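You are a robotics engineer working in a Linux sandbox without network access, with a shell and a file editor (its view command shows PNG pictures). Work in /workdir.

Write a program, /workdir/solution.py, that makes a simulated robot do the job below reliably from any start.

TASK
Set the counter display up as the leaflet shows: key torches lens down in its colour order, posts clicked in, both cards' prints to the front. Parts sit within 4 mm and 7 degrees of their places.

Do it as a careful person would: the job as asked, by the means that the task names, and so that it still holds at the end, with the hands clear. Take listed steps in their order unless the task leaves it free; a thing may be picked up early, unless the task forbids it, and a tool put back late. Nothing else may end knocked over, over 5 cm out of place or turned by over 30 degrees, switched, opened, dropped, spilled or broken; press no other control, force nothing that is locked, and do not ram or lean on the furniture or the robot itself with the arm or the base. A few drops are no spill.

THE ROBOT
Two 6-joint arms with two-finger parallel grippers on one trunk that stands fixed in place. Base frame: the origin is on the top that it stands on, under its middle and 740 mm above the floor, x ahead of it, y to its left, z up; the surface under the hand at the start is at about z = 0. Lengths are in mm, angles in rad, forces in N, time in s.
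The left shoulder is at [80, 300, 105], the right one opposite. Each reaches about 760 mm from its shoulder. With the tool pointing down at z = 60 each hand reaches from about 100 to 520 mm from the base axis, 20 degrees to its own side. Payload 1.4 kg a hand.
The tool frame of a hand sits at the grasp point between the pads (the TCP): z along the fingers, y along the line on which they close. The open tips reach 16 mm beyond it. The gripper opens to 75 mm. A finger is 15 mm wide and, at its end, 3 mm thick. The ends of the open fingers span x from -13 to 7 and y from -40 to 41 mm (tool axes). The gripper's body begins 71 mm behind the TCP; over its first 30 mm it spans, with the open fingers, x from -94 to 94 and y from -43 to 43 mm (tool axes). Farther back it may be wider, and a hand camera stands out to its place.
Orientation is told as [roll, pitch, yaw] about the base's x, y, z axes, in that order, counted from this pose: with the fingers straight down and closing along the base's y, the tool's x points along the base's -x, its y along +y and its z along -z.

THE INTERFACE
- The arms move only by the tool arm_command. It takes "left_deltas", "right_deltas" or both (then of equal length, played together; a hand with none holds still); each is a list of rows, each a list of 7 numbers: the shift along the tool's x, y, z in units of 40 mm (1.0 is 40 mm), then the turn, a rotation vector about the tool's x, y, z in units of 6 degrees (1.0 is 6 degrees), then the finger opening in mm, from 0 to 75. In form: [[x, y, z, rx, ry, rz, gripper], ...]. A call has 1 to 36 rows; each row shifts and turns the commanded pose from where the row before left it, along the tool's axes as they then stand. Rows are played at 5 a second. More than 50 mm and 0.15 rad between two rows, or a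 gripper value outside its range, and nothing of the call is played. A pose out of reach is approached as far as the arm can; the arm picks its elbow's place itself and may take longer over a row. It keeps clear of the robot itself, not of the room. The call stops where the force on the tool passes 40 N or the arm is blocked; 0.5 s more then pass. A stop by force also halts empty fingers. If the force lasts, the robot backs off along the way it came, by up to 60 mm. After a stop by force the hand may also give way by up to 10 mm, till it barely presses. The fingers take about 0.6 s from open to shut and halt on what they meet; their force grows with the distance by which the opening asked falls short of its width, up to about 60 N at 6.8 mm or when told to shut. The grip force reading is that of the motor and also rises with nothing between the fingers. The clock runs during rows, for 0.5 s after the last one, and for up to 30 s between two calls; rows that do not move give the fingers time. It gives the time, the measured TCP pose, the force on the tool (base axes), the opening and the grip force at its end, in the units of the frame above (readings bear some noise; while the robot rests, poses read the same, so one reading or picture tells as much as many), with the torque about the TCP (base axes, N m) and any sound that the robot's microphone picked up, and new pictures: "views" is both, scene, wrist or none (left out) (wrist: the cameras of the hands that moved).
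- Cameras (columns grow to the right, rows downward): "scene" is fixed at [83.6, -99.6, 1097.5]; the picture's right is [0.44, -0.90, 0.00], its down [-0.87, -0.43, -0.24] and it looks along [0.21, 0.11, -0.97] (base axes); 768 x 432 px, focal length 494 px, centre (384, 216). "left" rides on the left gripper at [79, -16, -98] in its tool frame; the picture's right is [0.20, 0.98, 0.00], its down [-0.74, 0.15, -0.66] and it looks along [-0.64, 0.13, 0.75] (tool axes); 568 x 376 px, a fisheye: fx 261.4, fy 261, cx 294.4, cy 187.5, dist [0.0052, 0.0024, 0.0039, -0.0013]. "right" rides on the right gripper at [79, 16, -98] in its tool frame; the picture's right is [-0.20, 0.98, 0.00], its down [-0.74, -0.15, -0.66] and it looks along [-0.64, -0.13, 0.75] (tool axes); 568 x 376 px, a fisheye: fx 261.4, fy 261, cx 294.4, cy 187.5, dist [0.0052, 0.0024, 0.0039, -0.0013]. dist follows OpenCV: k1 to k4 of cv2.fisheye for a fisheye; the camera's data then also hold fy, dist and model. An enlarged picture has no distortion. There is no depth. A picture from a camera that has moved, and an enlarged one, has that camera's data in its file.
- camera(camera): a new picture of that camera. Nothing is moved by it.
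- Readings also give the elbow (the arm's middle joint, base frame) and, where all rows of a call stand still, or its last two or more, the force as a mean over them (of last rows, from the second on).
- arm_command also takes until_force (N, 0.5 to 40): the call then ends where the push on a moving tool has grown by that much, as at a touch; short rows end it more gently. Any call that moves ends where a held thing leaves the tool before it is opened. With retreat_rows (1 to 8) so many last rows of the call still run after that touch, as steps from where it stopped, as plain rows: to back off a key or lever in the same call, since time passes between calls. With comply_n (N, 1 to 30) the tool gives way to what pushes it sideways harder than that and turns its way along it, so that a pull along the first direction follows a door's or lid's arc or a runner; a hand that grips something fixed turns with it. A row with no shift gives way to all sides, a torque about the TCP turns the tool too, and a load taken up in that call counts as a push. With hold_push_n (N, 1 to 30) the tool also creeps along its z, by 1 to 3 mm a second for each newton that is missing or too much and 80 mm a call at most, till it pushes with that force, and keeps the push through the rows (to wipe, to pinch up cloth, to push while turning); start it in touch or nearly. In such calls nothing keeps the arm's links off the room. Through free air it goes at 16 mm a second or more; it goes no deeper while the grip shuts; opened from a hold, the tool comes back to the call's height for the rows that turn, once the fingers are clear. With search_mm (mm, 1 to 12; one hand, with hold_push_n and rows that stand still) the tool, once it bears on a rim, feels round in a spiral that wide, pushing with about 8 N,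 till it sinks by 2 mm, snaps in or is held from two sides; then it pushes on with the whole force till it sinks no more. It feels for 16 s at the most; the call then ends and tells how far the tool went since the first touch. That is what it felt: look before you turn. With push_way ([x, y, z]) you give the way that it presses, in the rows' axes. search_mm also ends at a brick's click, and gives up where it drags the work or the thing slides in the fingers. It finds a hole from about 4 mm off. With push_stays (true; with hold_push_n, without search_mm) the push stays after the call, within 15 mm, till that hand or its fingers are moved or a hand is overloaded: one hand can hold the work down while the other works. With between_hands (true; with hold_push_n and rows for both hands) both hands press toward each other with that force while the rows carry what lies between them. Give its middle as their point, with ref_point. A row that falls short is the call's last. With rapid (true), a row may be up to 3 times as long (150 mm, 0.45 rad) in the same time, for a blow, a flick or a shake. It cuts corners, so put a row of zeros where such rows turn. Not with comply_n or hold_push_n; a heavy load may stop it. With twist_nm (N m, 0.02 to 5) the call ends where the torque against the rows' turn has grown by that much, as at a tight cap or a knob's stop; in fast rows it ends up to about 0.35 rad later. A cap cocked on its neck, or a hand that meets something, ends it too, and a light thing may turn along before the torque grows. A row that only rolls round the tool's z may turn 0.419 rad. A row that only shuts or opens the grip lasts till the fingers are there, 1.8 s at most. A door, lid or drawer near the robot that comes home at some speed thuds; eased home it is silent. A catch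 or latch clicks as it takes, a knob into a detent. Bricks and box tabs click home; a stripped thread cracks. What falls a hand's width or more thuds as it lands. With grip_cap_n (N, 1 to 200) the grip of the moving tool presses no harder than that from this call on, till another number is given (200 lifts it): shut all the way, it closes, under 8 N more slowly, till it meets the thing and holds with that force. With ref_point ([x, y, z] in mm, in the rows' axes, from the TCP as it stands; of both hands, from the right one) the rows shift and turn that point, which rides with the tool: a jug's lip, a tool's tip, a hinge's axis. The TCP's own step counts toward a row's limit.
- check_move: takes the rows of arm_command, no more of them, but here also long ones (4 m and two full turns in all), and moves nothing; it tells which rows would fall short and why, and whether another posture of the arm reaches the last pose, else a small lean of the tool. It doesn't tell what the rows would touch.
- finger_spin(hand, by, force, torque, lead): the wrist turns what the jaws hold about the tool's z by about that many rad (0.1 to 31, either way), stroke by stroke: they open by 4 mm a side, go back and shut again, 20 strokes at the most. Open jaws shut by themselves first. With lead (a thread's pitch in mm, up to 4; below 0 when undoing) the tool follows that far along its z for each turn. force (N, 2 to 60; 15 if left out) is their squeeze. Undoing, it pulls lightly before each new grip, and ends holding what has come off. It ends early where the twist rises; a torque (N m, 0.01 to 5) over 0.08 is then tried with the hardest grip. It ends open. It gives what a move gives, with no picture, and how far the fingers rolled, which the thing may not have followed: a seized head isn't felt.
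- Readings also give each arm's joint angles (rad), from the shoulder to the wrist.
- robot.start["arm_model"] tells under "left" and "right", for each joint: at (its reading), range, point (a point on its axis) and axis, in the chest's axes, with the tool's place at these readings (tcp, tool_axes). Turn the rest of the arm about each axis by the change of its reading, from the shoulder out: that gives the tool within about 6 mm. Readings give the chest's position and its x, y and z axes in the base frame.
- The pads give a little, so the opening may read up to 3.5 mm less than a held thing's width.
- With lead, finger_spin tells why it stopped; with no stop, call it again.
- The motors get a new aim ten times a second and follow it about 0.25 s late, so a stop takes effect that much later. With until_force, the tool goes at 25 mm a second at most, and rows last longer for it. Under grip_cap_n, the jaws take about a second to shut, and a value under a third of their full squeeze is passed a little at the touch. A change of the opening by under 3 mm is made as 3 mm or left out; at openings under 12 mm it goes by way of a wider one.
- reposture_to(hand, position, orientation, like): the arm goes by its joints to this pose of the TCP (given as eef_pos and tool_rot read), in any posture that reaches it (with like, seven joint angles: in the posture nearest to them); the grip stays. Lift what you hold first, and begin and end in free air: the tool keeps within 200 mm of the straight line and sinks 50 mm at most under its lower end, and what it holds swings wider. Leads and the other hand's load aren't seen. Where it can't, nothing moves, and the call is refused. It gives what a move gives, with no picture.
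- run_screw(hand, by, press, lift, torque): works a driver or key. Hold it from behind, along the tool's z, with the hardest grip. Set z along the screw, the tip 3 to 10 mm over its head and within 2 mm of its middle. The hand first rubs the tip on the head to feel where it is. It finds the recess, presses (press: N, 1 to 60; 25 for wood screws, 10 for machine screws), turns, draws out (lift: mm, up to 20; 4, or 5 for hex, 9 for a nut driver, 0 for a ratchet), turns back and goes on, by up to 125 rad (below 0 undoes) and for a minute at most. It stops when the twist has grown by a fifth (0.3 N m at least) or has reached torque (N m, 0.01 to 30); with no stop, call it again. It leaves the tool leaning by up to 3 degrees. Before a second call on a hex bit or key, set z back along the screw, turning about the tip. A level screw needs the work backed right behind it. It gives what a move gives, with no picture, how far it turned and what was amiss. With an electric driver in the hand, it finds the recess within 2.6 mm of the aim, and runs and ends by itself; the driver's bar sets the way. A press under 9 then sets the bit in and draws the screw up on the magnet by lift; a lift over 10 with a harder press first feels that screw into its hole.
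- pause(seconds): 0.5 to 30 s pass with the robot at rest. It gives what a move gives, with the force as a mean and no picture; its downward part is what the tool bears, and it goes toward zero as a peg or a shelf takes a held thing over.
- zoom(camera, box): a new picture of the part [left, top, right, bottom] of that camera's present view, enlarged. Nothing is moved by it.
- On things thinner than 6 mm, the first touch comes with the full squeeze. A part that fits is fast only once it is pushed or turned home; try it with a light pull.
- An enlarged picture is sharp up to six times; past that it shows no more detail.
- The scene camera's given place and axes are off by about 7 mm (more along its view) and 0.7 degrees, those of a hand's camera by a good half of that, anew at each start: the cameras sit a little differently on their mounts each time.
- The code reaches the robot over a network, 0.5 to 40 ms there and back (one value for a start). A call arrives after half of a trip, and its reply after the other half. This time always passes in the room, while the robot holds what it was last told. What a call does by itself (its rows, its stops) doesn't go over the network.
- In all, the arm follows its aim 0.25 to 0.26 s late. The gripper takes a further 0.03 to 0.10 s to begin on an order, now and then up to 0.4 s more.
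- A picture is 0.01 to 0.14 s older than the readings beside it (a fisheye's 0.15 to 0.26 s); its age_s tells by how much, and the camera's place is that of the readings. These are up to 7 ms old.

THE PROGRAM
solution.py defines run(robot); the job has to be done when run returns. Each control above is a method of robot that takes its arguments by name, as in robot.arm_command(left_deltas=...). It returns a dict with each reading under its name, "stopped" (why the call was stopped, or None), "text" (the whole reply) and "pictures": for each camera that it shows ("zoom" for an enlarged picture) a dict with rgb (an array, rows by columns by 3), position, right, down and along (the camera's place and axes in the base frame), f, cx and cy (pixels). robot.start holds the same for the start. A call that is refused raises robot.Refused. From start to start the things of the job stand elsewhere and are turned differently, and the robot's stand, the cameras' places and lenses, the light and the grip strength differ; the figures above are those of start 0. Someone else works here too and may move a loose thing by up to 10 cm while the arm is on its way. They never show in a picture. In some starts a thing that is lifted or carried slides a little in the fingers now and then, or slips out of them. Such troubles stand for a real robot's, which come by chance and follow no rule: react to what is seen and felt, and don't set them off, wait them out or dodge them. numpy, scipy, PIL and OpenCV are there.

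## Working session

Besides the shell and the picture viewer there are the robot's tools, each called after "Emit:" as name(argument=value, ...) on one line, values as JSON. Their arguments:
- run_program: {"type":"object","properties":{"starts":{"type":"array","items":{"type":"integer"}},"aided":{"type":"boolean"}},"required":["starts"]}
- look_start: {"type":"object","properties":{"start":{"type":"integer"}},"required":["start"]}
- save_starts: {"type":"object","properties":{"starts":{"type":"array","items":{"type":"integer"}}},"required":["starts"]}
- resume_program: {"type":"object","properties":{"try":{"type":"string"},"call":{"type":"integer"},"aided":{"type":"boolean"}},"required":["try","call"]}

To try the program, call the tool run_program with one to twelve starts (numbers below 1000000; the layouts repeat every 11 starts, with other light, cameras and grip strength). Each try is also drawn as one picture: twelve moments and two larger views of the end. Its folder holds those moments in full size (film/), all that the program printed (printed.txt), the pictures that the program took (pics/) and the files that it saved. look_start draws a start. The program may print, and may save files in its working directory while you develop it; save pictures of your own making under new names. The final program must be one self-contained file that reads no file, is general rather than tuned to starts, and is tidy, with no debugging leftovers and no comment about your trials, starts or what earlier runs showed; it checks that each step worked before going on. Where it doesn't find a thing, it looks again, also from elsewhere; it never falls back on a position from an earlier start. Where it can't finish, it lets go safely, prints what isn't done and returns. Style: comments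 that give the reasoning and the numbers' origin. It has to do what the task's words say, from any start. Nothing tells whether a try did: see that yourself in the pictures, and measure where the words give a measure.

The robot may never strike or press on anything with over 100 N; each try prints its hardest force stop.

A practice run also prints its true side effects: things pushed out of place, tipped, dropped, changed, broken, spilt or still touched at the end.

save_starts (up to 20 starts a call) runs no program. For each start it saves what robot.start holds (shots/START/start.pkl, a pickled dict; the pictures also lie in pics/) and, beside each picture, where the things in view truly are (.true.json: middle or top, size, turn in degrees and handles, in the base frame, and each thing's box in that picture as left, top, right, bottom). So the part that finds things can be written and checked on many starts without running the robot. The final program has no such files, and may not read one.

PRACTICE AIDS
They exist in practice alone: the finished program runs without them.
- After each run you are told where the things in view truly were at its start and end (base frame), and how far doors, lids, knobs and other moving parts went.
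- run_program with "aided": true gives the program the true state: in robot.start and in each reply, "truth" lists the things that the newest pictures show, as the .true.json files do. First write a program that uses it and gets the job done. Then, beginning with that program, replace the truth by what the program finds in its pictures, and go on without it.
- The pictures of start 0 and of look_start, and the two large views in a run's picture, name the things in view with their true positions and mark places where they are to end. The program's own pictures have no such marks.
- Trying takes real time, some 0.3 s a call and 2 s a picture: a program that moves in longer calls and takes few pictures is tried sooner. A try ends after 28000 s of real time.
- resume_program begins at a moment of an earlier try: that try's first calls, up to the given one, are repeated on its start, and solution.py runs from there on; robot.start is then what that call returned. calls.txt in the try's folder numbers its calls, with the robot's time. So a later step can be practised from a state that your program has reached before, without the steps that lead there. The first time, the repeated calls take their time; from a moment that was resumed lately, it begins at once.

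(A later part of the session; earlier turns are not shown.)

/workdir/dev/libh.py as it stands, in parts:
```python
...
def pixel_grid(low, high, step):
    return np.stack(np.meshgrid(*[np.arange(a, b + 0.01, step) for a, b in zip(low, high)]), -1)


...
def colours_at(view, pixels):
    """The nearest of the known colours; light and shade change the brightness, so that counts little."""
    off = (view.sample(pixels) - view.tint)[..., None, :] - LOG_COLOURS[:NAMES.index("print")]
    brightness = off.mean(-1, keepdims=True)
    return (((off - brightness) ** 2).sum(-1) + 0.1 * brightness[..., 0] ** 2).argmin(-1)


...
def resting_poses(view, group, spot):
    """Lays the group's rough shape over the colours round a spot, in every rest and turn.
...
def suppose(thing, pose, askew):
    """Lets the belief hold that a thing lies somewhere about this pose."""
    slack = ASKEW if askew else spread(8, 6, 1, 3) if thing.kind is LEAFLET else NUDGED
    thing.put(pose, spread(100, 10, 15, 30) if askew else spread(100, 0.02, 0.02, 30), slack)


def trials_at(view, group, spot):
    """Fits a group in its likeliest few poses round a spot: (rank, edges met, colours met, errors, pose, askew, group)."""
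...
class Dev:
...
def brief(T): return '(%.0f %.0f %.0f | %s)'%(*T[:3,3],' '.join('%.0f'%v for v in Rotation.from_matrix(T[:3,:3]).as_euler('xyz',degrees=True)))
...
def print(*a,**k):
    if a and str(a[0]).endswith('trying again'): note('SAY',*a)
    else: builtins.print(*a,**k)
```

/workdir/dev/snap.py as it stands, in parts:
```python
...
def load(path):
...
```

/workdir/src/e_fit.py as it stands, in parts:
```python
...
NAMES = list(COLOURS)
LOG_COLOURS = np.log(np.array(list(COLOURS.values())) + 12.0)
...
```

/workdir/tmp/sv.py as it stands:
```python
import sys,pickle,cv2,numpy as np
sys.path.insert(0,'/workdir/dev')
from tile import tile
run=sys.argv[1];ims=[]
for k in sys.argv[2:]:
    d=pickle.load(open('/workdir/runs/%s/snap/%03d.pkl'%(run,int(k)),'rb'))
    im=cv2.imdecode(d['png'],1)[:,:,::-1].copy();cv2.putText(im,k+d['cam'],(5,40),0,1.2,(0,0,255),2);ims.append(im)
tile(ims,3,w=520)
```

```bash
cd /workdir; cat src/f_find.py
```

```text
# ----------------------------------------------------------------------------
# Finding things by their colours
# ----------------------------------------------------------------------------
def likeness():
    """How well a colour that is seen (column) bears out the one expected (row); the last is "hidden"."""
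    table = np.pad(2 * np.eye(len(NAMES), dtype=np.float32) - 1, (0, 1))
    for a, b, worth in (("white", "grey", 0.9), ("navy", "black", 0.5), ("navy", "blue", 0.3), ("grey", "black", -0.3)):
        table[NAMES.index(a), NAMES.index(b)] = table[NAMES.index(b), NAMES.index(a)] = worth
    # Purple in the shade reads as navy, and a gloss on any colour as white or as the table's.
    table[NAMES.index("purple"), NAMES.index("navy")] = 0.3
    table[[NAMES.index(name) for name in TORCH_COLOURS], NAMES.index("white")] = 0
    # "print" stands for a busy drawing, which may show any colour but the table's.
    table[NAMES.index("print"), 1:-1] = 0.6
    table[NAMES.index("print"), [NAMES.index("navy"), NAMES.index("black")]] = 0
    return table


LIKENESS, HIDDEN = likeness(), len(NAMES)
# Where the job's things may lie: between the table's edge and the back wall, and within the arms' reach.
TABLE_TOP = np.array([(-50, -750), (670, 800)])
STEPS = (LOW_STEP, TALL_STEP)
PLAIN = (RACK, BASE, *STEPS)
# The leaflet's drawing is not known exactly enough to calibrate a camera by it; so it counts as good to 2 or 3 mm.
LEAFLET_TRUST = 0.002
# Among the many poses of a fallen thing, one may by chance get up to 1.05 for its edges and half its colours.
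BEYOND_CHANCE = 1.15


def on_table_top(points):
    return ((points[..., :2] > TABLE_TOP[0]) & (points[..., :2] < TABLE_TOP[1])).all(-1)


def pixel_grid(low, high, step):
    return np.stack(np.meshgrid(*[np.arange(a, b + 0.01, step) for a, b in zip(low, high)]), -1)


def tint_of(view):
    """The camera's colour cast, from the bare table: the bluer half of what is not dark where it should lie."""
    pixels = pixel_grid((2, 2), view.size - 3, 6).reshape(-1, 2)
    x, y, _ = view.on_level(pixels, 0).T
    bare = (view.cast(pixels, view.scene)[1] < 0) & (x > 0) & (x < 520) & (y > -450) & (y < 800)
    if bare.sum() < 400:
        return None
    seen = view.sample(pixels[None, bare])[0]
    seen = seen[seen.mean(1) > np.percentile(seen.mean(1), 85) - 0.6]
    seen = seen[np.argsort(seen @ (-2, 1, 1))][len(seen) // 2:]
    return np.median(seen, 0) - LOG_COLOURS[0]


def colours_at(view, pixels):
    """The nearest of the known colours; light and shade change the brightness, so that counts little."""
    off = (view.sample(pixels) - view.tint)[..., None, :] - LOG_COLOURS[:NAMES.index("print")]
    brightness = off.mean(-1, keepdims=True)
    return (((off - brightness) ** 2).sum(-1) + 0.1 * brightness[..., 0] ** 2).argmin(-1)


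def new_colours(view, pixels, without, fallen):
    """The colours on a grid of pixels, but for those that show the robot or other known things. If a fallen thing
    is sought, a colour that does not belong on one of the plain low parts is kept too."""
    others = [body for body in view.scene if body not in without]
    _, owner, _, shown = view.cast(pixels.reshape(-1, 2), others)
    owner, shown, seen = owner.reshape(pixels.shape[:2]), shown.reshape(pixels.shape[:2]), colours_at(view, pixels)
    plain = np.isin(owner, [k for k, body in enumerate(others) if fallen and isinstance(body, Thing) and body.kind in PLAIN])
    hidden = plain & (LIKENESS[shown, seen] > -0.5) | ndimage.binary_dilation(~plain & (owner >= 0)) | ~view.holds(pixels)
    return np.where(hidden, HIDDEN, seen)


def blobs(view, thing, colours, pixels):
    """Spots on the table where a patch of the thing's colours has about its size; of a fallen one less may show."""
    kind = thing.kind
    sizes = np.sort(np.ptp(kind.sketch.box, axis=0))
    height = apply(kind.rests[0], kind.sketch.centre)[2]
    spots = []
    # White may run into the wall or the leaflet, so a print is also sought by itself.
    for signs in {tuple(kind.signs), tuple(name for name in kind.signs if name not in ("white", "grey"))} - {()}:
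        mask = np.isin(colours, [NAMES.index(name) for name in signs])
        labels, count = ndimage.label(ndimage.binary_closing(ndimage.uniform_filter(mask * 1.0, 3) > 0.4, iterations=2))
        for k in range(1, count + 1):
            members = pixels[labels == k]
            spot = view.on_level(members.mean(0), height)
            depth = apply(inv(view.camera.pose), spot)[2]
            area = len(members) * ((pixels[0, 1, 0] - pixels[0, 0, 0]) * depth / view.f) ** 2
            if 0.12 - 0.06 * thing.fell < area / (sizes[1] * sizes[2]) < 3.5 and on_table_top(spot):
                spots.append((area, spot))
    return [spot for _, spot in sorted(spots, key=lambda s: -s[0])]


def resting_poses(view, group, spot):
    """Lays the group's rough shape over the colours round a spot, in every rest and turn.
    Returns (score, pose, oddness, whether it is a slant), the best first."""
    kind, to_first = group[0].kind, inv(group[0].pose)
    rests, oddness = kind.rests, kind.oddness
    if group[0].fell:
        rests, oddness = rests + kind.slants, [0.0] * len(rests) + [0.05] * len(kind.slants)
    parts = [(thing.kind.sketch, to_first @ thing.pose) for thing in group]
    radius = norm(np.vstack([apply(T, shape.box) for shape, T in parts]) - kind.sketch.centre, axis=1).max()
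    middle, signs = view.pixels(spot), [NAMES.index(name) for name in kind.signs]
    step = radius * view.f / apply(inv(view.camera.pose), spot)[2] / 18
    seen = new_colours(view, pixel_grid(middle - 31 * step, middle + 31 * step, step), group, group[0].fell)
    window = pixel_grid(middle - 21 * step, middle + 21 * step, step)
    found = {}

    def lay(k, yaw):
        centre = apply(rests[k], kind.sketch.centre)
        at = view.on_level(middle, centre[2])
        pose = on_table(*at[:2], yaw * DEG) @ shift(*-centre[:2]) @ rests[k]
        shown = view.cast(window.reshape(-1, 2), [Fixture(shape, pose @ T) for shape, T in parts])[3].reshape(window.shape[:2])
        if np.isin(shown, signs).sum() >= 10:
            # The thing's colours earn where they show, and its own colour costs just outside its outline.
            layers = [(LIKENESS[c][seen], shown == c) for c in np.unique(shown) if c]
            layers.append((-0.7 * np.isin(seen, signs), ndimage.binary_dilation(shown > 0, iterations=2) & (shown == 0)))
            score = sum(cv2.matchTemplate(np.float32(worth), np.float32(where), cv2.TM_CCORR) for worth, where in layers)
            places = view.on_level(pixel_grid(middle - 10 * step, middle + 10 * step, step).reshape(-1, 2), centre[2])
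            score = np.where(on_table_top(places), score.ravel() / ((shown > 0).sum() + 5), -1)
            found[k, yaw] = (score.max() - oddness[k], moved(pose, places[score.argmax()] - at), oddness[k], k >= len(kind.rests))

    for k in range(len(rests)):
        for yaw in np.arange(*(kind.yaws if k or len(kind.twins) == 1 else (0, 180)), 20):
            lay(k, yaw)
    # A long shape fits badly a few degrees off, so the best turns are tried more finely.
    for finer, count in ((10, 4), (5, 3)):
        for (k, yaw), by in itertools.product(sorted(found, key=lambda key: -found[key][0])[:count], (finer, -finer)):
            if (k, yaw + by) not in found:
                lay(k, yaw + by)
    return sorted([*found.values(), (-1.0, shift(*spot), 0.0, False)], key=lambda f: -f[0])


def colour_match(fit):
    """How well the colours agree where a fit has its things, from -1 to 1; less if most of them is hidden."""
    view, group = fit.view, fit.things
    fit.belief.x = fit.x.copy()
    sketches = [Fixture(thing.kind.sketch, thing.pose) for thing in group]
    uv = view.pixels(np.vstack([apply(sketch.pose, sketch.shape.box) for sketch in sketches]))
    step = np.ptp(uv, axis=0).max() / 50
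    pixels = pixel_grid(uv.min(0) - 4 * step, uv.max(0) + 4 * step, step)
    shown = view.cast(pixels.reshape(-1, 2), sketches)[3].reshape(pixels.shape[:2])
    others = [body for body in view.scene if body not in group]
    foremost = view.cast(pixels.reshape(-1, 2), sketches + others)[1].reshape(shown.shape)
    seen = np.where(ndimage.binary_dilation(foremost >= len(group)) | ~view.holds(pixels), HIDDEN, colours_at(view, pixels))
    fit.belief.x = fit.start.copy()
    spilt = np.isin(seen, [NAMES.index(name) for name in group[0].kind.signs]) & ndimage.binary_dilation(shown > 0, iterations=3)
    spilt &= ~ndimage.binary_dilation(shown > 0)
    inside = (shown > 0) & (seen != HIDDEN)
    return (LIKENESS[shown, seen][inside].sum() - 0.7 * spilt.sum()) / max(inside.sum(), 0.7 * (shown > 0).sum(), 1)


def propped(view, kind, pose, slope, reach):
    """Where a thing that seems to lie on the table in this pose would lie on the known things within some share
    of its reach: as low as it can get by tipping up to that slope."""
    centre, rise, (low, high) = apply(pose, kind.shape.centre), 0.0, kind.shape.box[[0, -1]]
    arms = apply(pose, box(*[np.linspace(a, b, 2 + int((b - a) / 7)) for a, b in zip(low, high)])) - centre
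    above = Eye(Fixture(None, shift(*centre[:2], 5000) @ turn(x=np.pi)), 5000, 0)
    for _ in range(2):
        at = view.on_level(view.pixels(centre), centre[2] + rise)
        tops = 5000 - above.cast(above.pixels(at + reach * arms), [body for body in view.scene if isinstance(body, Thing)])[0]
        # Nothing stays on top of a post.
        needed = np.where(tops < 110, np.maximum(tops, 0), 0) - np.maximum(centre[2] + arms[:, 2], 0)
        rise, along_x, along_y = linprog((1, 0, 0), -np.c_[np.ones(len(arms)), arms[:, :2]], -needed, bounds=[(0, None)] + 2 * [(-slope, slope)]).x
    return shift(*view.on_level(view.pixels(centre), centre[2] + rise)) @ turn(np.arctan(along_y), -np.arctan(along_x)) @ shift(*-centre) @ pose


def suppose(thing, pose, askew):
    """Lets the belief hold that a thing lies somewhere about this pose."""
    slack = ASKEW if askew else spread(8, 6, 1, 3) if thing.kind is LEAFLET else NUDGED
    thing.put(pose, spread(100, 10, 15, 30) if askew else spread(100, 0.02, 0.02, 30), slack)


def trials_at(view, group, spot):
    """Fits a group in its likeliest few poses round a spot: (rank, edges met, colours met, errors, pose, askew, group)."""
    thing, belief, trials, tried = group[0], group[0].belief, [], []
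    poses = resting_poses(view, group, spot)
    for score, flat, oddness, slant in poses:
        alike = [apart(flat @ twin, other)[1] < 28 * DEG for other in tried for twin in thing.kind.twins]
        if score < max(0.1 - 0.07 * thing.fell, poses[0][0] - 0.2) or any(alike) or len(tried) == 4 + 2 * thing.fell:
            continue
        tried.append(flat)
        starts = [(slant, flat)]
        # What a fallen thing seems to lie beside, it may as well lie on with its very end.
        for reach in (0.9, 1.25) * thing.fell:
            raised = propped(view, thing.kind, flat, 0 if slant else 0.4, reach)
            if all(apart(pose, raised)[0] > 2 for _, pose in starts):
                starts.append((True, raised))
        for askew, pose in starts:
            # The edges are sought close to where the colours are, but that tells nothing yet of the camera's place.
            suppose(thing, pose, askew)
            near, across = np.zeros_like(belief.P), 2.5 + np.ptp(thing.kind.sketch.box) / 70
            ray = unit(thing.centre - view.camera.pose[:3, 3])
            about = from_axes(unit(np.cross(ray, view.camera.pose[:3, 0])), ray, thing.centre) if askew else None
            near[thing.part, thing.part] = thing.covariance(spread(across, 10, 7, 5) if askew else spread(across, 5, 1.5, 5), about)
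            fit = Fit(view, group, belief.P.copy())
            worth = fit.refine(Fit(view, group, near).seek(3).x, (2.5, 1.5, 0.8)) - oddness / 2 - 0.05 * askew
            # Nothing reaches into the table. An upturned step has only its outline, which an upright one meets too.
            worth -= 0.04 * max(0, -apply(thing.home @ from_vector(fit.x[thing.part]), thing.shape.corners)[:, 2].min() - 4)
            worth -= 0.1 * (thing.kind in STEPS and flat[2, 2] < -0.9)
            colours = colour_match(fit)
            trials.append((worth + 0.3 * colours + 0.5 * score, worth, colours, fit.x, pose, askew, group))
    thing.found = False
    return trials


def recognise(view, groups, spot, least):
    """Settles in a close view whether one of the groups lies near the spot. The belief takes it if the share of its
    edges met and half that of its colours come to the least. Tells whether the spot is still in doubt."""
    trials = [trial for group in groups for trial in trials_at(view, group, spot)]
    _, edges, colours, *best = max(trials, key=lambda trial: trial[0], default=(0, 0, 0))
    # In a clear view the right thing meets 0.65 of its edges or more, a drawing up to 0.55. A gloss may take its colours.
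    if edges > 0.62 and colours > (0.1 if edges > 0.8 else 0.3) and edges + colours / 2 > least:
        x, pose, askew, group = best
        suppose(group[0], pose, askew)
        fit = Fit(view, group, group[0].belief.P)
        fit.refine(x, (0.8,))
        fit.accept(LEAFLET_TRUST if group[0].kind is LEAFLET else 1)
        return False
    return edges > 0.55 and colours > 0.15


def colour_order(view, leaflet):
    """The torches' colours in the leaflet's panel, back row first and from the left; None if it can't be read."""
    belief, P = leaflet.belief, leaflet.belief.P.copy()
    leaflet.doubt(P, 1)
    fit = Fit(view, [leaflet], P).seek()
    if fit.match < 0.5:
        return None
    ring = np.array([level(a) for a in range(0, 360, 20)])[:, (0, 2, 1)] @ LEAFLET_LEAN[:3, :3].T
    points = LEAFLET_DISCS[:, None] + np.vstack([2.5 * ring, 4.5 * ring])
    belief.x = fit.x
    seen = colours_at(view, view.pixels(apply(leaflet.pose, points)))
    fit.accept(LEAFLET_TRUST)
    shares = np.array([(seen == NAMES.index(name)).mean(1) for name in TORCH_COLOURS])
    order = [TORCH_COLOURS[k] for k in shares.argmax(0)]
    return order if shares.max(0).min() > 0.25 and sorted(order) == sorted(2 * TORCH_COLOURS) else None
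```

```bash
cd /workdir; cat src/h_cell.py; cat tmp/t4.py; cat dev/snap.py
```

```text
# ----------------------------------------------------------------------------
# The work place: what stands where, and looking at it
# ----------------------------------------------------------------------------
# Each picture of a hand's camera seems to be taken from a slightly different place, since no shape is exact.
# With that in the belief, a picture tells mainly how the things in it lie to each other.
PICTURE_ERROR = spread(0.5, 0.7, 0.1, 0.1)


class Cell:
    def __init__(self, robot):
        self.robot, self.belief, self.random = robot, Belief(), np.random.default_rng(0)
        self.hands = {side: Hand(self, side, robot.start) for side in ("left", "right")}
        self.left, self.right = self.hands.values()
        self.lenses = robot.start["pictures"]
        self.scene_camera = Frame(self.belief, camera_in(self.lenses["scene"]), spread(7, 12, 0.7, 0.7))
        for side, hand in self.hands.items():
            hand.camera = Frame(self.belief, inv(hand.aim) @ camera_in(self.lenses[side]), spread(4, 4, 0.5, 0.5), hand)
        for hand in self.hands.values():
            hand.lens = Frame(self.belief, np.eye(4), PICTURE_ERROR, hand.camera)
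        self.things, self.lost, self.origins, self.tints, self.snapped, self.stirred = [], {}, {}, {}, False, False
        # The room's side wall can be as near as 180 mm to the right arm, but the hand starts clear of it.
        self.side_wall, self.far_left = min(-440, self.right.pose[1, 3] - 120), None

    def add(self, kind):
        self.things.append(Thing(self.belief, kind))
        return self.things[-1]

    def call(self, control, **arguments):
        try:
            reply = getattr(self.robot, control)(**arguments)
        except self.robot.Refused as refusal:
            raise Trouble(f"{control} was refused: {refusal}") from refusal
        for hand in self.hands.values():
            if control != "zoom":
                hand.take(reply)
        self.stirred = control == "arm_command"
        self.snapped |= any("heard" in line and ("snap" in line or "click" in line) for line in reply.get("text", "").splitlines())
        return reply

    def other(self, hand):
        return self.left if hand is self.right else self.right

    def group(self, thing):
        """The thing, and all that stands on it."""
        return [thing] + [other for other in self.things if other is not thing and other.found and other.rides_on(thing)]

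    def lose(self, thing):
        """Till the thing is found again, the hands keep over all places within 100 mm of where it was."""
        points = np.vstack([apply(member.pose, member.shape.box) for member in self.group(thing)])
        reach, top = norm(points[:, :2] - thing.centre[:2], axis=1).max() + 100, np.ptp(points[:, 2])
        self.lost[thing] = (shift(*thing.centre[:2], top / 2), np.array([reach, reach, top / 2, reach]))
        for member in self.group(thing):
            member.doubt(self.belief.P, 1)
        thing.put(thing.pose, NUDGED, NUDGED)
        thing.found = False

    def fixed_blocks(self):
        """The pole between the arms with its foot and head, the arms' feet, and the walls (the back one 680 mm off or more)."""
        blocks = [block((-60, 38), (-40, 40), (0, 1000), 40), block((-66, 66), (-66, 66), (0, 50), 66),
                  block((-300, 60), (-110, 110), (430, 1000)), block((680, 900), (-1500, 1500), (0, 1500)),
                  block((-500, 900), (self.side_wall - 200, self.side_wall), (0, 1500))]
        for hand in self.hands.values():
            blocks += placed(hand.local, [block((-38, 38), (-102, 102), (0, 8)), block((-40, 40), (-40, 40), (0, 70), 40)])
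        if self.far_left is None:
            # Till they are found, the rack's posts and the leaflet may stand anywhere in these two zones.
            return blocks + [block((300, 700), (-900, 1200), (0, 165)), block((500, 700), (-900, 1200), (0, 290))]
        # Beyond the job's things lies other work: low parts, and a leaflet of its own behind them.
        return blocks + [block((100, 700), (self.far_left, 1500), (0, 60)), block((460, 700), (self.far_left, 1500), (0, 290))]

    def thing_blocks(self, without=()):
        return [b for thing in self.things if thing.known and not any(thing.rides_on(w) for w in without)
                for b in thing.blocks()] + [zone for thing, zone in self.lost.items() if not thing.found]

    def obstacles(self, hand, transit=False, more=()):
        """All that a hand may meet. On its way it keeps over the height of a lying part, which may have moved."""
        return Obstacles(self.fixed_blocks() + self.thing_blocks([hand]) + self.other(hand).blocks() + list(more), 35 if transit else 0)

    def bodies(self):
        return [thing for thing in self.things if thing.known] + self.left.bodies() + self.right.bodies() + [Fixture(POLE_SHAPE, np.eye(4))]

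    def view(self, hand, points):
        """An enlarged picture of these points from a hand's camera, or with None from the scene camera."""
        camera, name = (hand.camera, hand.side) if hand else (self.scene_camera, "scene")
        lens, c = self.lenses[name], apply(inv(camera.pose), points)
        size = np.array(lens["rgb"].shape[1::-1])
        off_axis = np.arctan2(norm(c[:, :2], axis=1), c[:, 2])
        # The fisheye's radius is its angle to within 1 %. Beyond 50 degrees a flat picture is stretched too much.
        radius = np.minimum(off_axis, 50 * DEG) if hand else np.tan(np.minimum(off_axis, 60 * DEG))
        uv = unit(c[:, :2]) * radius[:, None] * lens["f"] + [lens["cx"], lens["cy"]]
        low, high = uv.min(0).clip(0, size), uv.max(0).clip(0, size)
        half = np.maximum((high - low) / 2 + 6, 32)
        middle = (low + high) / 2
        corners = np.r_[(middle - half).clip(0, size - 40), (middle + half).clip(40, size)]
        # A picture is up to 0.26 s old, and the arm ends its move as much later than its last row.
        if self.stirred:
            time.sleep(0.4)
        picture = self.call("zoom", camera=name, box=[int(v) for v in corners])["pictures"]["zoom"]
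        if hand:
            # The picture tells where the camera was read, and so where the arm had crept to by then.
            hand.read(camera_in(picture) @ inv(camera.home))
            self.belief.fade(hand.lens.part, 0.0, np.diag(PICTURE_ERROR ** 2))
        return View(picture, hand.lens if hand else camera, self.bodies(), self.tints.get(name, 0.0))

    def close_view(self, hand, things, margin=12):
        points = np.vstack([apply(thing.pose, thing.shape.box) for thing in things])
        return self.view(hand, (points[:, None] + margin * np.vstack([np.eye(3), -np.eye(3)])).reshape(-1, 3))

    def wide_view(self, hand, points=None):
        """A view of much of the table, from which the camera's colour cast is learnt."""
        view = self.view(hand, apply(hand.camera.pose, box((-1, 1), (-1, 1), [0.8])) if points is None else points)
        tint = tint_of(view)
        if tint is not None:
            view.tint = self.tints[hand.side if hand else "scene"] = tint
        return view

    def calibrate(self, hand):
        """Finds how the camera truly sits on the hand, from the hand's own fingers."""
        reading = pose_in(self.call("pause", seconds=0.5), hand.side)
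        picture = self.call("zoom", camera=hand.side, box=[150, 100, 430, 376])["pictures"]["zoom"]
        hand.camera.home = inv(reading) @ camera_in(picture)
        view = View(picture, hand.camera, hand.bodies())
        fit = Fit(view, view.scene[:2], self.belief.P).seek()
        if fit.match > GOOD_MATCH:
            fit.accept()
        return fit.match > GOOD_MATCH

    def follow(self, view, things, least=0.0):
        """Corrects the belief about a thing, and others that stand on it, by a view. Tells whether they are there,
        for which their edges and half their colours may have to come to some least share."""
        first, fits = things[0], []
        # The arm that holds it, or else the one that looks, may be off too, unless this view has just shown it true.
        arms = [hand for hand in self.hands.values() if first.rides_on(hand) != view.camera.rides_on(hand)
                and (first.rides_on(hand) or not view.anchored)]
        # It is sought ever farther off; a farther place has to fit clearly better.
        for slack, enough in ((0, 0.86), (1, 0.8), (3, 0)):
            P = self.belief.P.copy()
            for frame in arms + things:
                frame.doubt(P, slack)
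            fit = Fit(view, things, P).seek(4 if slack else 2)
            fits.append((fit.worth - 0.05 * len(fits), fit))
            if fit.worth > enough - 0.1 * first.shape.smooth:
                break
        fit = max(fits, key=lambda fit: fit[0])[1]
        # A step that is taken to lie one cup along from where it is still meets two thirds of its edges.
        if first.kind in STEPS and fit.match < 0.86:
            along, pitch = np.arange(len(fit.x)) == first.part.start, CUPS[1] - CUPS[0]
            rivals = [Fit(view, things, fit.P + np.diag(along * pitch ** 2)) for _ in range(2)]
            for rival, by in zip(rivals, (pitch, -pitch)):
                rival.refine(fit.x + along * by, (4, 2.5, 1.5, 0.8))
            fit = max([fit] + rivals, key=lambda rival: rival.match + 0.08 * (rival is fit))
        # A smooth thing has only its outline, for part of which other edges may pass, so its colour has to show too.
        if fit.match < GOOD_MATCH or fit.surprise > 40 or (first.shape.smooth and fit.match < 0.85 and colour_match(fit) < 0.25):
            return False
        if least and fit.match + colour_match(fit) / 2 < least:
            return False
        fit.accept()
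        view.anchored = True
        return True

    def viewpoints(self, hand, points, weights, distances, favour, avoid):
        """Free postures that show many of the points, the best first, each with its worth."""
        n, random = 8000, self.random
        along = unit(random.normal(size=(n, 3)) - 0.8 * Z)
        eyes = points[random.choice(len(points), n, p=weights / weights.sum())] - along * random.uniform(*distances, (n, 1))
        cameras = from_axes(unit(np.cross(along, random.normal(size=(n, 3)))), along, eyes)
        # The fingers fill the picture's lower part, so the camera aims 10 degrees beyond the points.
        cameras = cameras @ turn(x=-10 * DEG)
        q = hand.posture(cameras @ inv(hand.camera.local))
        keep = leeway(q) > 0.08
        q, cameras, along = q[keep], cameras[keep], along[keep]
        seen = apply(inv(cameras), points)
        inside = (np.abs(seen[..., :2]).max(2) < 0.6 * seen[..., 2]) & (norm(seen, axis=2) < 1.5 * distances[1])
        liking = (1 - 0.08 * norm(q - hand.q, axis=1)) * (1 if favour is None else favour(along))
        best, obstacles = [], self.obstacles(hand, True, avoid)
        for some in np.array_split(np.argsort(-(inside @ weights) * liking), 8):
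            if len(some) and len(best) < 25:
                best += list(some[hand.clearance(q[some], obstacles, hand.opening, load=hand.load()) > 25])
        scene = [thing for thing in self.things if thing.known and not thing.rides_on(hand)] + self.other(hand).bodies()
        scene.append(Fixture(POLE_SHAPE, np.eye(4)))
        result = []
        for k in best[:25]:
            tool = cameras[k] @ inv(hand.camera.local)
            eye = Eye(Fixture(None, cameras[k]), 300, 0)
            own = [Fixture(body.shape, tool @ body.local) for body in hand.bodies()[:3]]
            shows = inside[k] & (eye.cast(eye.pixels(points), scene + own)[0] > seen[k, :, 2] - 30)
            result.append((shows @ weights * liking[k], q[k]))
        return sorted(result, key=lambda r: -r[0])

    def move_to_see(self, hands, points, weights, distances, favour=None, avoid=()):
        """Takes one of the hands to where its camera shows the points, and returns it; favour rates the ways of looking."""
        options = [(*option, hand) for hand in hands for option in self.viewpoints(hand, points, weights, distances, favour, avoid)[:3]]
        for worth, q, hand in sorted(options, key=lambda option: -option[0]):
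            if worth > 0:
                try:
                    hand.travel(q)
                    return hand
                except NoWay:
                    continue
        raise NoWay("no free place to look from")

    def in_sight(self, hand, thing):
        """The share of the thing that a hand's camera, or the scene camera, should have before it, unhidden."""
        eye, points = Eye(hand.camera if hand else self.scene_camera, 300, 0), apply(thing.pose, thing.kind.points)
        seen = apply(inv(eye.camera.pose), points)
        depth = eye.cast(eye.pixels(points), [body for body in self.bodies() if body not in self.group(thing)])[0]
        return np.mean((np.abs(seen[:, :2]).max(1) < 0.8 * seen[:, 2]) & (depth > seen[:, 2] - 15))

    def discover(self, hand, view, things, attempt):
        """Seeks in a wide view those of the things that are not known, and looks closer at the likeliest spots.
        In later attempts it asks for less. Returns the kinds and spots that remain in doubt."""
        pixels, doubtful = pixel_grid((0, 0), view.size - 1, 2), []
        missing = {thing.kind: thing for thing in things if not thing.known}
        colours = new_colours(view, pixels, (), any(thing.fell for thing in missing.values()))
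        spots = [(*resting_poses(view, self.group(thing), spot)[0][:2], kind)
                 for kind, thing in missing.items() for spot in blobs(view, thing, colours, pixels)[:8]]
        # The leaflet and the rack come first, since their prints resemble the parts; else the best match gets a spot.
        for score, pose, kind in sorted(spots, key=lambda spot: -spot[0] - (spot[2] in (LEAFLET, RACK))):
            thing = next((thing for thing in things if thing.kind is kind and not thing.known), None)
            spot = apply(pose, kind.sketch.centre)
            if thing is None or score < (0.05 if thing.fell else 0.25 if attempt < 4 else 0.12):
                continue
            # A fallen thing is first sought only near where it fell.
            if thing.fell and attempt < 9 and norm(spot - self.lost[thing][0][:3, 3]) > 300:
                continue
            # What is known explains a spot, and so does the foot of the leaflet's stand.
            known = [other for other in self.things if other.known]
            if view.cast(view.pixels([spot]), known)[1][0] >= 0 and not thing.fell or any(
                    other.kind is LEAFLET and room(kind, pose[None], other.blocks())[0] < -20 for other in known):
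                continue
            there = [Fixture(member.kind.sketch, pose @ inv(thing.pose) @ member.pose) for member in self.group(thing)]
            rivals = [other for other in things if not other.known and (other is thing or {kind, other.kind} == set(STEPS))]
            # From high above one step passes for the other, or for one that is upside down, so a hand has to look.
            if hand is None and kind in STEPS and (thing.fell or len(rivals) > 1) or recognise(
                    self.close_view(hand, there, 25), [self.group(other) for other in rivals], spot, thing.fell * (BEYOND_CHANCE - attempt / 100)):
                doubtful.append((kind, spot))
        return doubtful

    def take_bearings(self, hand, most):
        """Calibrates an arm on the largest few known things that its camera has in sight."""
        loose = [thing for thing in self.things if thing.known and thing.parent is None and thing.kind is not LEAFLET
                 and self.in_sight(hand, thing) > 0.5]
        for thing in sorted(loose, key=lambda thing: -norm(thing.shape.box[-1]) / norm(thing.centre - hand.camera.pose[:3, 3]))[:most]:
            group = self.group(thing)
            self.follow(self.close_view(hand, group, 30), group)

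    def uncover(self, points, weights):
        """Turns the free arms so that they hide as little as they can of the points from the scene camera."""
        eye = self.scene_camera.pose[:3, 3]
        for hand in [hand for hand in self.hands.values() if hand.held is None]:
            q = np.array([hand.q] + [(swing, lean, *hand.rest[2:]) for swing in np.arange(-1.2, 1.3, 0.3) for lean in (-0.65, -0.3, 0)])
            frames = hand.frames_at(q)
            centres = np.concatenate([hand.link_centres(frames), apply(frames[6], hand.OUTLIERS)], 1)
            hidden = (norm(np.cross(centres[:, :, None] - eye, unit(points - eye)), axis=3) < 80).any(1) @ weights
            hidden[1:] += 0.02 * weights.sum() + np.where(hand.clearance(q[1:], self.obstacles(hand, True), hand.opening) > 25, 0, np.inf)
            if hidden.argmin():
                hand.travel(q[hidden.argmin()])

    def oversight(self, hand, view, points):
        """The chance that a thing at each of these points on the table would have been missed in a view."""
        pixels = view.pixels(points)
        owner = view.cast(pixels, view.scene)[1]
        chance = np.array([0.9 if body not in self.things else 0.35 if body.kind is LEAFLET else 0.15 for body in view.scene] + [0.35])[owner]
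        chance[(owner < 0) & (colours_at(view, pixels[None])[0] == NAMES.index("table"))] = 0.15
        if hand:
            chance = np.maximum(chance, np.clip(norm(points - view.camera.pose[:3, 3], axis=1) / 300 - 1.5, 0, 1))
        return np.where(view.holds(pixels, 30), chance, 1)

    def search(self, things, hands_first=False):
        """Finds things by the scene camera and the free hands' cameras in turn, each time looking where none has yet."""
        points = box(np.arange(20, 640, 40), np.arange(TABLE_TOP[0, 1] + 70, self.far_left or 720, 40), [10])

        def around(spot, radius):
            return np.exp(-(norm(points - spot, axis=1) / radius) ** 2)

        reach = np.min([norm(points - hand.local[:3, 3], axis=1) for hand in self.hands.values()], 0)
        weights, hints, followed = np.where((reach > 80) & (reach < 620), 0.01, 0.001), [], []
        weights += sum(around(self.lost[thing][0][:3, 3], 110) for thing in things if thing in self.lost)
        for attempt in range(2 * hands_first, 27):
            missing = [thing for thing in things if not thing.known]
            if not missing:
                return
            if attempt == 11 and any(thing.kind in STEPS for thing in missing):
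                # It may have been taken for the other step.
                for step in [thing for thing in self.things if thing.kind in STEPS and thing.known and thing.parent is None]:
                    self.lose(step)
            known = [thing.centre for thing in self.things if thing.known]
            hints = [(kind, spot) for kind, spot in hints if any(thing.kind is kind for thing in missing)
                     and all(norm(spot - centre) > 40 for centre in known) and sum(norm(spot - other) < 60 for other in followed) < 2]
            # The job's things lie near each other.
            likely = weights * (0.2 + np.max([0 * weights] + [around(centre, 250) for centre in known], 0))
            try:
                if attempt % 3 == 0 or attempt == 1:
                    self.uncover(points, likely)
                    hand, zones = None, [box((0, 620), (y - 300, y + 300), (0, 100)) for y in (-400, 50, 500)]
                else:
                    if hints:
                        followed.append(hints.pop(0)[1])
                        likely = around(followed[-1], 80)
                    hand, zones = self.move_to_see([hand for hand in self.hands.values() if hand.held is None], points, likely, (260, 480)), [None]
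                    self.take_bearings(hand, 2)
            except NoWay:
                weights = np.sqrt(weights * weights.max())
                continue
            missed = 1
            for zone in zones:
                view = self.wide_view(hand, zone)
                hints += self.discover(hand, view, missing, attempt)
                missed = np.minimum(missed, self.oversight(hand, view, points))
            # A thing is made out best where all of it shows, so a point's worst neighbour counts too.
            weights *= np.sqrt(missed * [missed[norm(points - point, axis=1) < 60].max() for point in points])
            if self.far_left is None:
                # The job's things stand clear of the side wall, the rack by 310 mm or more.
                self.side_wall = min([self.side_wall] + [thing.centre[1] - (310 if thing.kind is RACK else 180) for thing in things if thing.known])
        missing = [thing for thing in things if not thing.known]
        for thing in missing:
            # What was known once and can't be found as it lay may have been knocked over.
            thing.fell = thing in self.lost
        if missing:
            raise Trouble("not found: " + ", ".join(thing.name for thing in missing))
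import sys;sys.path.insert(0,'dev')
from snap import *
Dev.quiet=True
import glob
ims=[]
for run in ('039_start3','039_start6','039_start9'):
  for l in open('runs/%s/log.txt'%run):
    m=re.match(r'\[(\d+) .*rec (\w+) low step \[(.*?)\] (\w+)',l)
    if not m or int(m[1])<63: continue
    c,v=load('runs/%s/snap/%03d.pkl'%(run,int(m[1])));t=[t for t in c.things if t.name=='low step'][0];t.fell=True
    spot=np.array(m[3].split(),float);tr=[x for x in Dev.truth if x['name']=='low step']
    if not tr or norm(spot[:2]-tr[0]['centre'][:2])>70: continue
    print(run,m[1],m[2],m[4],'truth',tr[0]['centre'],tr[0]['tilt'])
    for rank,edges,col,x,pose,askew,g in sorted(trials_at(v,[t],spot),key=lambda r:-r[0])[:5]:
        suppose(t,pose,askew);x0=c.belief.x;c.belief.x=x;print('    %.2f e %.2f c %.2f'%(rank,edges,col),askew,brief(pose),'->',brief(t.pose));c.belief.x=x0
"""load a snapshot of the belief with its picture"""
import sys,os,re,pickle;sys.path.insert(0,'/workdir/dev')
import libh as L
from libh import *
from fake import Fake
def kinds(): 
    K={}
    for v in list(vars(L).values())+list(L.TORCHES.values()):
        if isinstance(v,L.Kind): K[v.name]=v
    return K
def load(path):
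    d=pickle.load(open(path,'rb'));run=os.path.dirname(os.path.dirname(os.path.abspath(path)))
    f=run+'/start.pkl'
    if not os.path.exists(f): f='/workdir/shots/%s/start.pkl'%run.split('start')[-1]
    r=Fake(f,L);c=Cell(r);K=kinds();Dev.cell=c;Dev.truth=d['truth']
    for name,found,home,slack,parent in d['things']:
        t=c.add(K[name]);t.found,t.home,t.slack=found,home,slack
    for t,(*_,parent) in zip(c.things,d['things']): t.parent=c.hands[parent] if isinstance(parent,str) else None if parent is None else c.things[parent]
    if len(d['x'])<len(c.belief.x):
        keep=np.r_[0:c.left.lens.part.start,c.right.lens.part.stop:len(c.belief.x)];x=c.belief.x.copy();P=c.belief.P.copy();x[keep]=d['x'];P[np.ix_(keep,keep)]=d['P'];d['x'],d['P']=x,P
    c.belief.x,c.belief.P=d['x'],d['P'];c.scene_camera.home=d['scene'];c.side_wall=d['wall'];c.far_left=d.get('far_left');c.tints=d.get('tints',{})
    for k,(q,lev,op,cam,aim,held) in d['hands'].items():
        h=c.hands[k];h.q,h.levers,h.opening,h.camera.home,h.aim=q,lev,op,cam,aim;h.held=None if held is None else c.things[held]
        r.T[k]=h.reading(q);r.g[k]=op
    pic=dict(d['picture'],rgb=cv2.imdecode(d['png'],1));Dev.picture=pic;Dev.cam=d['cam']
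    return c,View(pic,c.scene_camera if d['cam']=='scene' else c.hands[d['cam']].lens,c.bodies(),c.tints.get(d['cam'],0.))
def true_pose(name,k=0):
    t=[t for t in Dev.truth if t['name']==name][k];return shift(*t['centre'][:2],t['foot_top_z'][0])@turn(z=t['yaw']*DEG)
```

```bash
cd /workdir; ls runs/041_start29/ runs/041_start29/snap | head -120 | tr '\n' ' '; grep -n "leaflet" runs/041_start29/log.txt | cut -c1-260 | head -40
```

```text
runs/041_start29/: calls.txt film film.png log.txt look pics printed.txt snap solution.py start.pkl state  runs/041_start29/snap: 003.pkl 004.pkl 005.pkl 006.pkl 007.pkl 008.pkl 009.pkl 010.pkl 011.pkl 012.pkl 013.pkl 014.pkl 015.pkl 016.pkl 017.pkl 018.pkl 019.pkl 020.pkl 021.pkl 022.pkl 023.pkl 024.pkl 025.pkl 026.pkl 027.pkl 028.pkl 029.pkl 030.pkl 031.pkl 032.pkl 033.pkl 034.pkl 035.pkl 036.pkl 037.pkl 038.pkl 039.pkl 040.pkl 041.pkl 042.pkl 043.pkl 044.pkl 045.pkl 046.pkl 047.pkl 048.pkl 049.pkl 050.pkl 051.pkl 052.pkl 053.pkl 054.pkl 055.pkl 056.pkl 057.pkl 058.pkl 059.pkl 060.pkl 061.pkl 062.pkl 063.pkl 064.pkl 065.pkl 066.pkl 067.pkl 068.pkl 069.pkl 070.pkl 071.pkl 072.pkl 073.pkl 074.pkl 075.pkl 076.pkl 077.pkl 078.pkl 079.pkl 080.pkl 081.pkl 082.pkl 083.pkl 084.pkl 085.pkl 086.pkl 087.pkl 088.pkl 089.pkl 090.pkl 091.pkl 092.pkl 093.pkl 22:[28 c39 158s]   rec left leaflet [537. 775.  37.] False  
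23:[34 c48 185s]   rec left leaflet [540. 789.  37.] False  
28:[40 c55 211s]   rec scene leaflet [ 524. -133.   37.] False  
29:[43 c59 221s]   rec left leaflet [547. 794.  37.] False  
31:[48 c65 254s]   rec scene leaflet [ 520. -132.   37.] False  
34:[55 c76 299s]   rec scene leaflet [ 521. -131.   37.] False  
35:[57 c78 301s]   rec scene leaflet [ 520. -131.   37.] False  
42:[67 c91 321s]   rec scene leaflet [ 521. -132.   37.] False  
46:[76 c103 340s]   rec scene leaflet [ 521. -131.   37.] False  
51:[85 c115 357s]   rec scene leaflet [ 521. -131.   37.] False  
52:[87 c117 359s]   rec scene leaflet [ 521. -131.   37.] False  
56:[93 c125 410s] < survey TROUBLE not found: leaflet
61:[93 c127 413s] leaflet False (597 838 0 | 0 0 -130) 
```

```bash
cd /workdir; cat > tmp/t6.py <<'E'
import sys;sys.path.insert(0,'dev')
from snap import *
Dev.quiet=True
run='041_start29'
for n,spot in ((40,(524,-133,37)),(48,(520,-132,37)),(55,(521,-131,37))):
    c,v=load('runs/%s/snap/%03d.pkl'%(run,n));t=[t for t in c.things if t.name=='leaflet'][0]
    print([ (x['name'],x['centre'],x['yaw']) for x in Dev.truth if 'leaf' in x['name']])
    spot=np.array(spot,float)
    for p in resting_poses(v,[t],spot)[:5]: print('  rp %.2f'%p[0],brief(p[1]))
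    for rank,edges,col,x,pose,askew,g in sorted(trials_at(v,[t],spot),key=lambda r:-r[0])[:5]:
        suppose(t,pose,askew);x0=c.belief.x;c.belief.x=x;print('    %.2f e %.2f c %.2f'%(rank,edges,col),askew,brief(pose),'->',brief(t.pose));c.belief.x=x0
E
python3 tmp/t6.py; python3 tmp/sv.py 041_start29 40 48 3 4 5; grep -n "def leaflet_kind" -A32 src/d_parts.py; head -30 runs/041_start29/log.txt | cut -c1-200
```

```text
[]
  rp 0.00 (501 -33 0 | 0 0 -90)
  rp -0.03 (509 -31 0 | 0 0 -95)
  rp -0.07 (492 -35 0 | 0 0 -85)
  rp -0.10 (518 -30 0 | 0 0 -100)
  rp -0.16 (527 -30 0 | 0 0 -105)
[]
  rp -0.00 (497 -32 0 | 0 0 -90)
  rp -0.06 (505 -30 0 | 0 0 -95)
  rp -0.12 (518 -26 0 | 0 0 -100)
  rp -0.13 (488 -34 0 | 0 0 -85)
  rp -0.17 (531 -23 0 | 0 0 -105)
[]
  rp -0.02 (498 -31 0 | 0 0 -90)
  rp -0.07 (506 -29 0 | 0 0 -95)
  rp -0.08 (489 -33 0 | 0 0 -85)
  rp -0.13 (515 -28 0 | 0 0 -100)
  rp -0.18 (481 -36 0 | 0 0 -80)
246:def leaflet_kind():
247-    """A leaning board. Its panel "FROM ABOVE" is a dark frame round two pale strips, with a disc for each torch."""
248-    def sheet(xs, zs, layer, colour):
249-        return Piece(apply(LEAFLET_LEAN, box(xs, (-0.05 * layer, 1), zs)), colour)
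250-
251-    panel = [sheet((45.4, 155.7), (10.3, 78.8), 1, "navy")] + [sheet((55, 146), zs, 2, "print") for zs in ((22.5, 40), (46.5, 64))]
252-    kind = Kind("leaflet", Shape([sheet((-211.5, 211.5), (0, 300), 0, "white")] + panel),
253-                placed(LEAFLET_LEAN, [block((-214, 214), (-2, 150), (0, 303))]), signs=("navy", "black") + TORCH_COLOURS)
254-    kind.sketch = Shape([sheet((33, 168), (2, 86), 0, "white")] + panel)
255-    kind.yaws = (-130, -49)  # it faces the robot
256-    return kind
257-
258-
259-BASE, RACK, POST, CAP, LEAFLET = base_kind(), rack_kind(), post_kind(), cap_kind(), leaflet_kind()
260-LOW_STEP, TALL_STEP = step_kind("low step", 23), step_kind("tall step", 47)
261-TORCHES = {colour: torch_kind(colour) for colour in TORCH_COLOURS}
262-HEADER = card_kind("header card", 96.5, 60, [("blue", patch((-96, 96), (4.5, 59.5))), ("white", oval(13.6, 16.4, 43.6, 0)[:, :2] - (76.9, 0)),
263-                                             ("white", patch((-70, -57), (21.5, 38.5))),
264-                                             ("yellow", patch([-57], (23.2, 36.8)) + patch([96], (4.5, 59.5)))])
265-PRICE = card_kind("price card", 40, 34, [("red", patch((-39.4, 39.4), (4.5, 33.3))), ("white", np.array(plate(23.9, 9.5, 6.5, 0, 21.8))[:, :2])])
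266-FINGER_SHAPES = [Shape(painted([finger_points(pair, 100) * [1, side, 1] for pair in zip(FINGER[:, 0], FINGER[1:, 0])], "black"))
267-                 for side in (1, -1)]
268-WRIST_SHAPE = outline_of([block(*PALM), block((-77, -11), (-33, 33), (-166, -100), 33)], "black")
269-CAMERA_SHAPES = {side: Shape(painted([box((68, 108), (y - 18, y + 18), (-132, -92)),
270-                                      np.vstack([box([75], (y - 9, y + 9), (-128, -108)), box([-15], (-9, 9), (-135, -110))])], "black"))
271-                 for side, y in (("left", -16), ("right", 16))}
272-# The pole between the arms leans back to a joint and carries a head; triangulated from the scene pictures.
273-POLE_SHAPE = Shape(painted([box((-45, 45), (-45, 45), (0, 95)), box((-165, -60), (-70, 70), (635, 715))] + [
274-    np.vstack([box((x - 24, x + 24), (-24, 24), [z]) for x, z in ends]) for ends in (((0, 95), (-155, 546)), ((-155, 546), (-150, 680)))], "navy"))
275-LINK_SHAPES = {k: Shape([Piece(np.vstack([box(*[(v - 0.9 * r, v + 0.9 * r) for v in ball]) for *ball, r in balls]), "black")])
276-               for k, balls in LINK_BALLS.items()}
[0 c0 0s] > survey
[0 c1 1s]     glide left (397 296 210 | 180 20 180) miss [ 1.1 -0.3 -1.9] 0.3 F [-3.7, -0.4, -4.6] open 74.9
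[1 c3 3s]   fit left finger+ match 0.82 surprise 1 n 831 moved 2.9/0.5
[1 c3 3s] > park left
[1 c5 5s]     glide right (398 -304 210 | -180 20 180) miss [ 1.7 -0.4 -1. ] 0.2 F [2.2, -0.2, 1.8] open 74.9
[2 c7 7s]   fit right finger+ match 0.81 surprise 1 n 613 moved 3.5/0.2
[2 c7 7s] > park right
[4 c11 40s]   rec scene rack [ 470. -429.   13.] True match 0.78 colour 0.55 (436 -417 0 | -0 0 -116)
[5 c12 45s]   rec scene cap [449.  84.   8.] True match 0.90 colour 0.97 (437 74 0 | -0 -0 69)
[6 c13 50s]   rec scene cap [ 463. -158.    8.] True match 0.90 colour 0.97 (452 -165 0 | 0 -0 35)
[7 c14 54s]   rec scene purple torch [338. 148.  11.] True match 0.96 colour 0.79 (301 154 13 | 101 -75 46)
[8 c15 57s]   rec scene purple torch [134.  29.  11.] True match 0.95 colour 0.72 (101 1 13 | 101 -75 113)
[9 c16 60s]   rec scene green torch [436. 198.  11.] True match 0.97 colour 0.76 (390 176 13 | 101 -75 90)
[10 c17 62s]   rec scene red torch [171. 207.  11.] True match 0.98 colour 0.65 (134 181 13 | 101 -75 97)
[11 c18 66s]   rec scene green torch [249.   9.  11.] True match 0.95 colour 0.71 (208 -10 13 | 101 -75 90)
[12 c19 72s]   rec scene base [ 274. -229.   15.] True match 0.93 colour 0.67 (270 -244 0 | -0 0 -92)
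[13 c20 77s]   rec scene red torch [432.  -1.  11.] True match 0.97 colour 0.60 (390 -19 13 | 101 -75 89)
[14 c21 80s]   rec scene yellow torch [339. -49.  11.] True match 0.97 colour 0.47 (298 -48 13 | 101 -75 55)
[15 c22 83s]   rec scene yellow torch [130. -99.  11.] True match 0.95 colour 0.37 (93 -120 13 | 101 -75 97)
[22 c31 130s]   rec right low step [  10. -498.   12.] True match 0.94 colour 0.78 (27 -483 0 | 0 0 127)
[24 c34 143s]   rec scene tall step [ 275. -499.   24.] True match 0.74 colour 0.46 (276 -495 0 | -0 0 112)
[28 c39 158s]   rec left leaflet [537. 775.  37.] False  
[34 c48 185s]   rec left leaflet [540. 789.  37.] False  
[35 c50 193s]   fit left base match 0.81 surprise 0 n 254 moved 10.3/1.4
[35 c50 194s]   fit left base match 0.82 surprise 0 n 254 moved 10.2/1.4
[36 c51 199s]   fit left rack++++ match 0.83 surprise 1 n 1806 moved 1.0/0.1
[36 c51 203s]   fit left rack++++ match 0.86 surprise 2 n 1808 moved 2.6/0.2
[40 c55 211s]   rec scene leaflet [ 524. -133.   37.] False  
[43 c59 221s]   rec left leaflet [547. 794.  37.] False  
[44 c61 248s]   fit right yellow torch match 0.97 surprise 2 n 273 moved 15.0/2.1
```

View /workdir/dev/v.png

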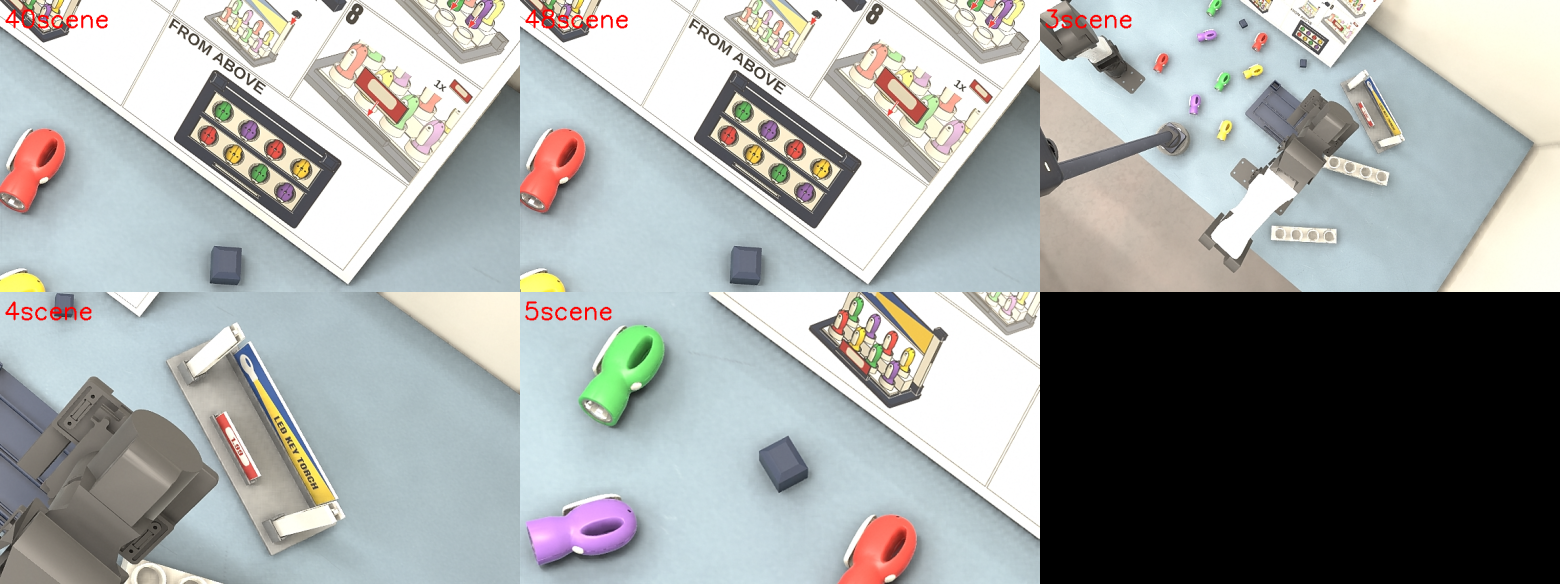

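```bash
cd /workdir; cat > tmp/t7.py <<'E'
import sys;sys.path.insert(0,'dev')
from snap import *
Dev.quiet=True
def cls(run,n):
    c,v=load('runs/%s/snap/%03d.pkl'%(run,n))
    px=pixel_grid((0,0),v.size-1,1)
    k=colours_at(v,px)
    pal=np.uint8(np.clip(np.exp(LOG_COLOURS)*1.0,0,255))
    print(run,n,'tint',v.tint, 'size',v.size)
    return Dev.picture['rgb'],pal[k],k,v
if __name__=='__main__':
    print(NAMES); print(np.exp(LOG_COLOURS).round())
    a,b,k,v=cls('041_start29',40)
    print(a[150,400],a[250,480],a[300,100],a[200,285], NAMES[k[250,480]])
    cv2.imwrite('dev/v.png',np.hstack([a,b])[:,:,::-1])
E
python3 tmp/t7.py; grep -n "COLOURS" src/d_parts.py src/e_fit.py src/a_geom.py| head; grep -n "def sample" -B22 -A8 src/e_fit.py
```

```text
['table', 'navy', 'black', 'white', 'grey', 'red', 'yellow', 'green', 'purple', 'blue', 'print']
[[147. 167. 180.]
 [ 82.  88. 112.]
 [ 74.  74.  72.]
 [227. 224. 212.]
 [147. 147. 145.]
 [212.  67.  62.]
 [232. 190.  57.]
 [ 82. 182.  92.]
 [162. 107. 202.]
 [ 57.  87. 162.]
 [187. 184. 172.]]
041_start29 40 tint [0.35 0.31 0.27] size [768 432]
[254 254 254] [75 76 82] [182 195 201] [244 230 198] black
src/d_parts.py:5:COLOURS = {"table": (135, 155, 168), "navy": (70, 76, 100), "black": (62, 62, 60), "white": (215, 212, 200),
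src/d_parts.py:8:TORCH_COLOURS = ("red", "yellow", "green", "purple")
src/d_parts.py:253:                placed(LEAFLET_LEAN, [block((-214, 214), (-2, 150), (0, 303))]), signs=("navy", "black") + TORCH_COLOURS)
src/d_parts.py:261:TORCHES = {colour: torch_kind(colour) for colour in TORCH_COLOURS}
src/e_fit.py:4:NAMES = list(COLOURS)
src/e_fit.py:5:LOG_COLOURS = np.log(np.array(list(COLOURS.values())) + 12.0)
src/e_fit.py:128:        contrast, k = (LOG_COLOURS[c1] - LOG_COLOURS[c0] + 0.4 * (n1[:, 2:] - n0[:, 2:]))[keep], k[keep]
67-                first, k = enters.max(1), near[k]
68-                hit = (first < np.where(slope > 0, t, np.inf).min(1)) & (first > 0) & (first < depth[k])
69-                k = k[hit]
70-                depth[k], owner[k], colour[k] = first[hit], i, NAMES.index(piece.colour)
71-                normal[k] = piece.planes[enters[hit].argmax(1), :3] @ T[:3, :3].T
72-        return depth, owner, normal, colour
73-
74-
75-class View(Eye):
76-    """An enlarged picture, which has no distortion, and all that may show in it."""
77-
78-    def __init__(self, picture, camera, scene, tint=0.0):
79-        # The centre is told from the picture's corner, pixels are counted from their middle.
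80-        super().__init__(camera, picture["f"], np.array([picture["cx"], picture["cy"]]) - 0.5)
81-        self.rgb, self.scene, self.tint, self.anchored = picture["rgb"], scene, tint, False
82-        self.size = np.array(self.rgb.shape[1::-1])
83-        # In logarithms an edge on the dark base counts as much as one on a white step.
84-        self.log = np.log(cv2.GaussianBlur(self.rgb.astype(np.float32), (0, 0), 0.7) + 12)
85-
86-    def holds(self, pixels, margin=0):
87-        return ((pixels >= margin) & (pixels <= self.size - 1 - margin)).all(-1)
88-
89:    def sample(self, pixels):
90-        p = pixels.astype(np.float32)
91-        return cv2.remap(self.log, p[..., 0], p[..., 1], cv2.INTER_LINEAR, borderMode=cv2.BORDER_REPLICATE)
92-
93-
94-class Marks:
95-    """Points on the edges of a thing that a view should show, with the contrast expected across each."""
96-
97-    def __init__(self, view, thing, outline=False, count=300):
```

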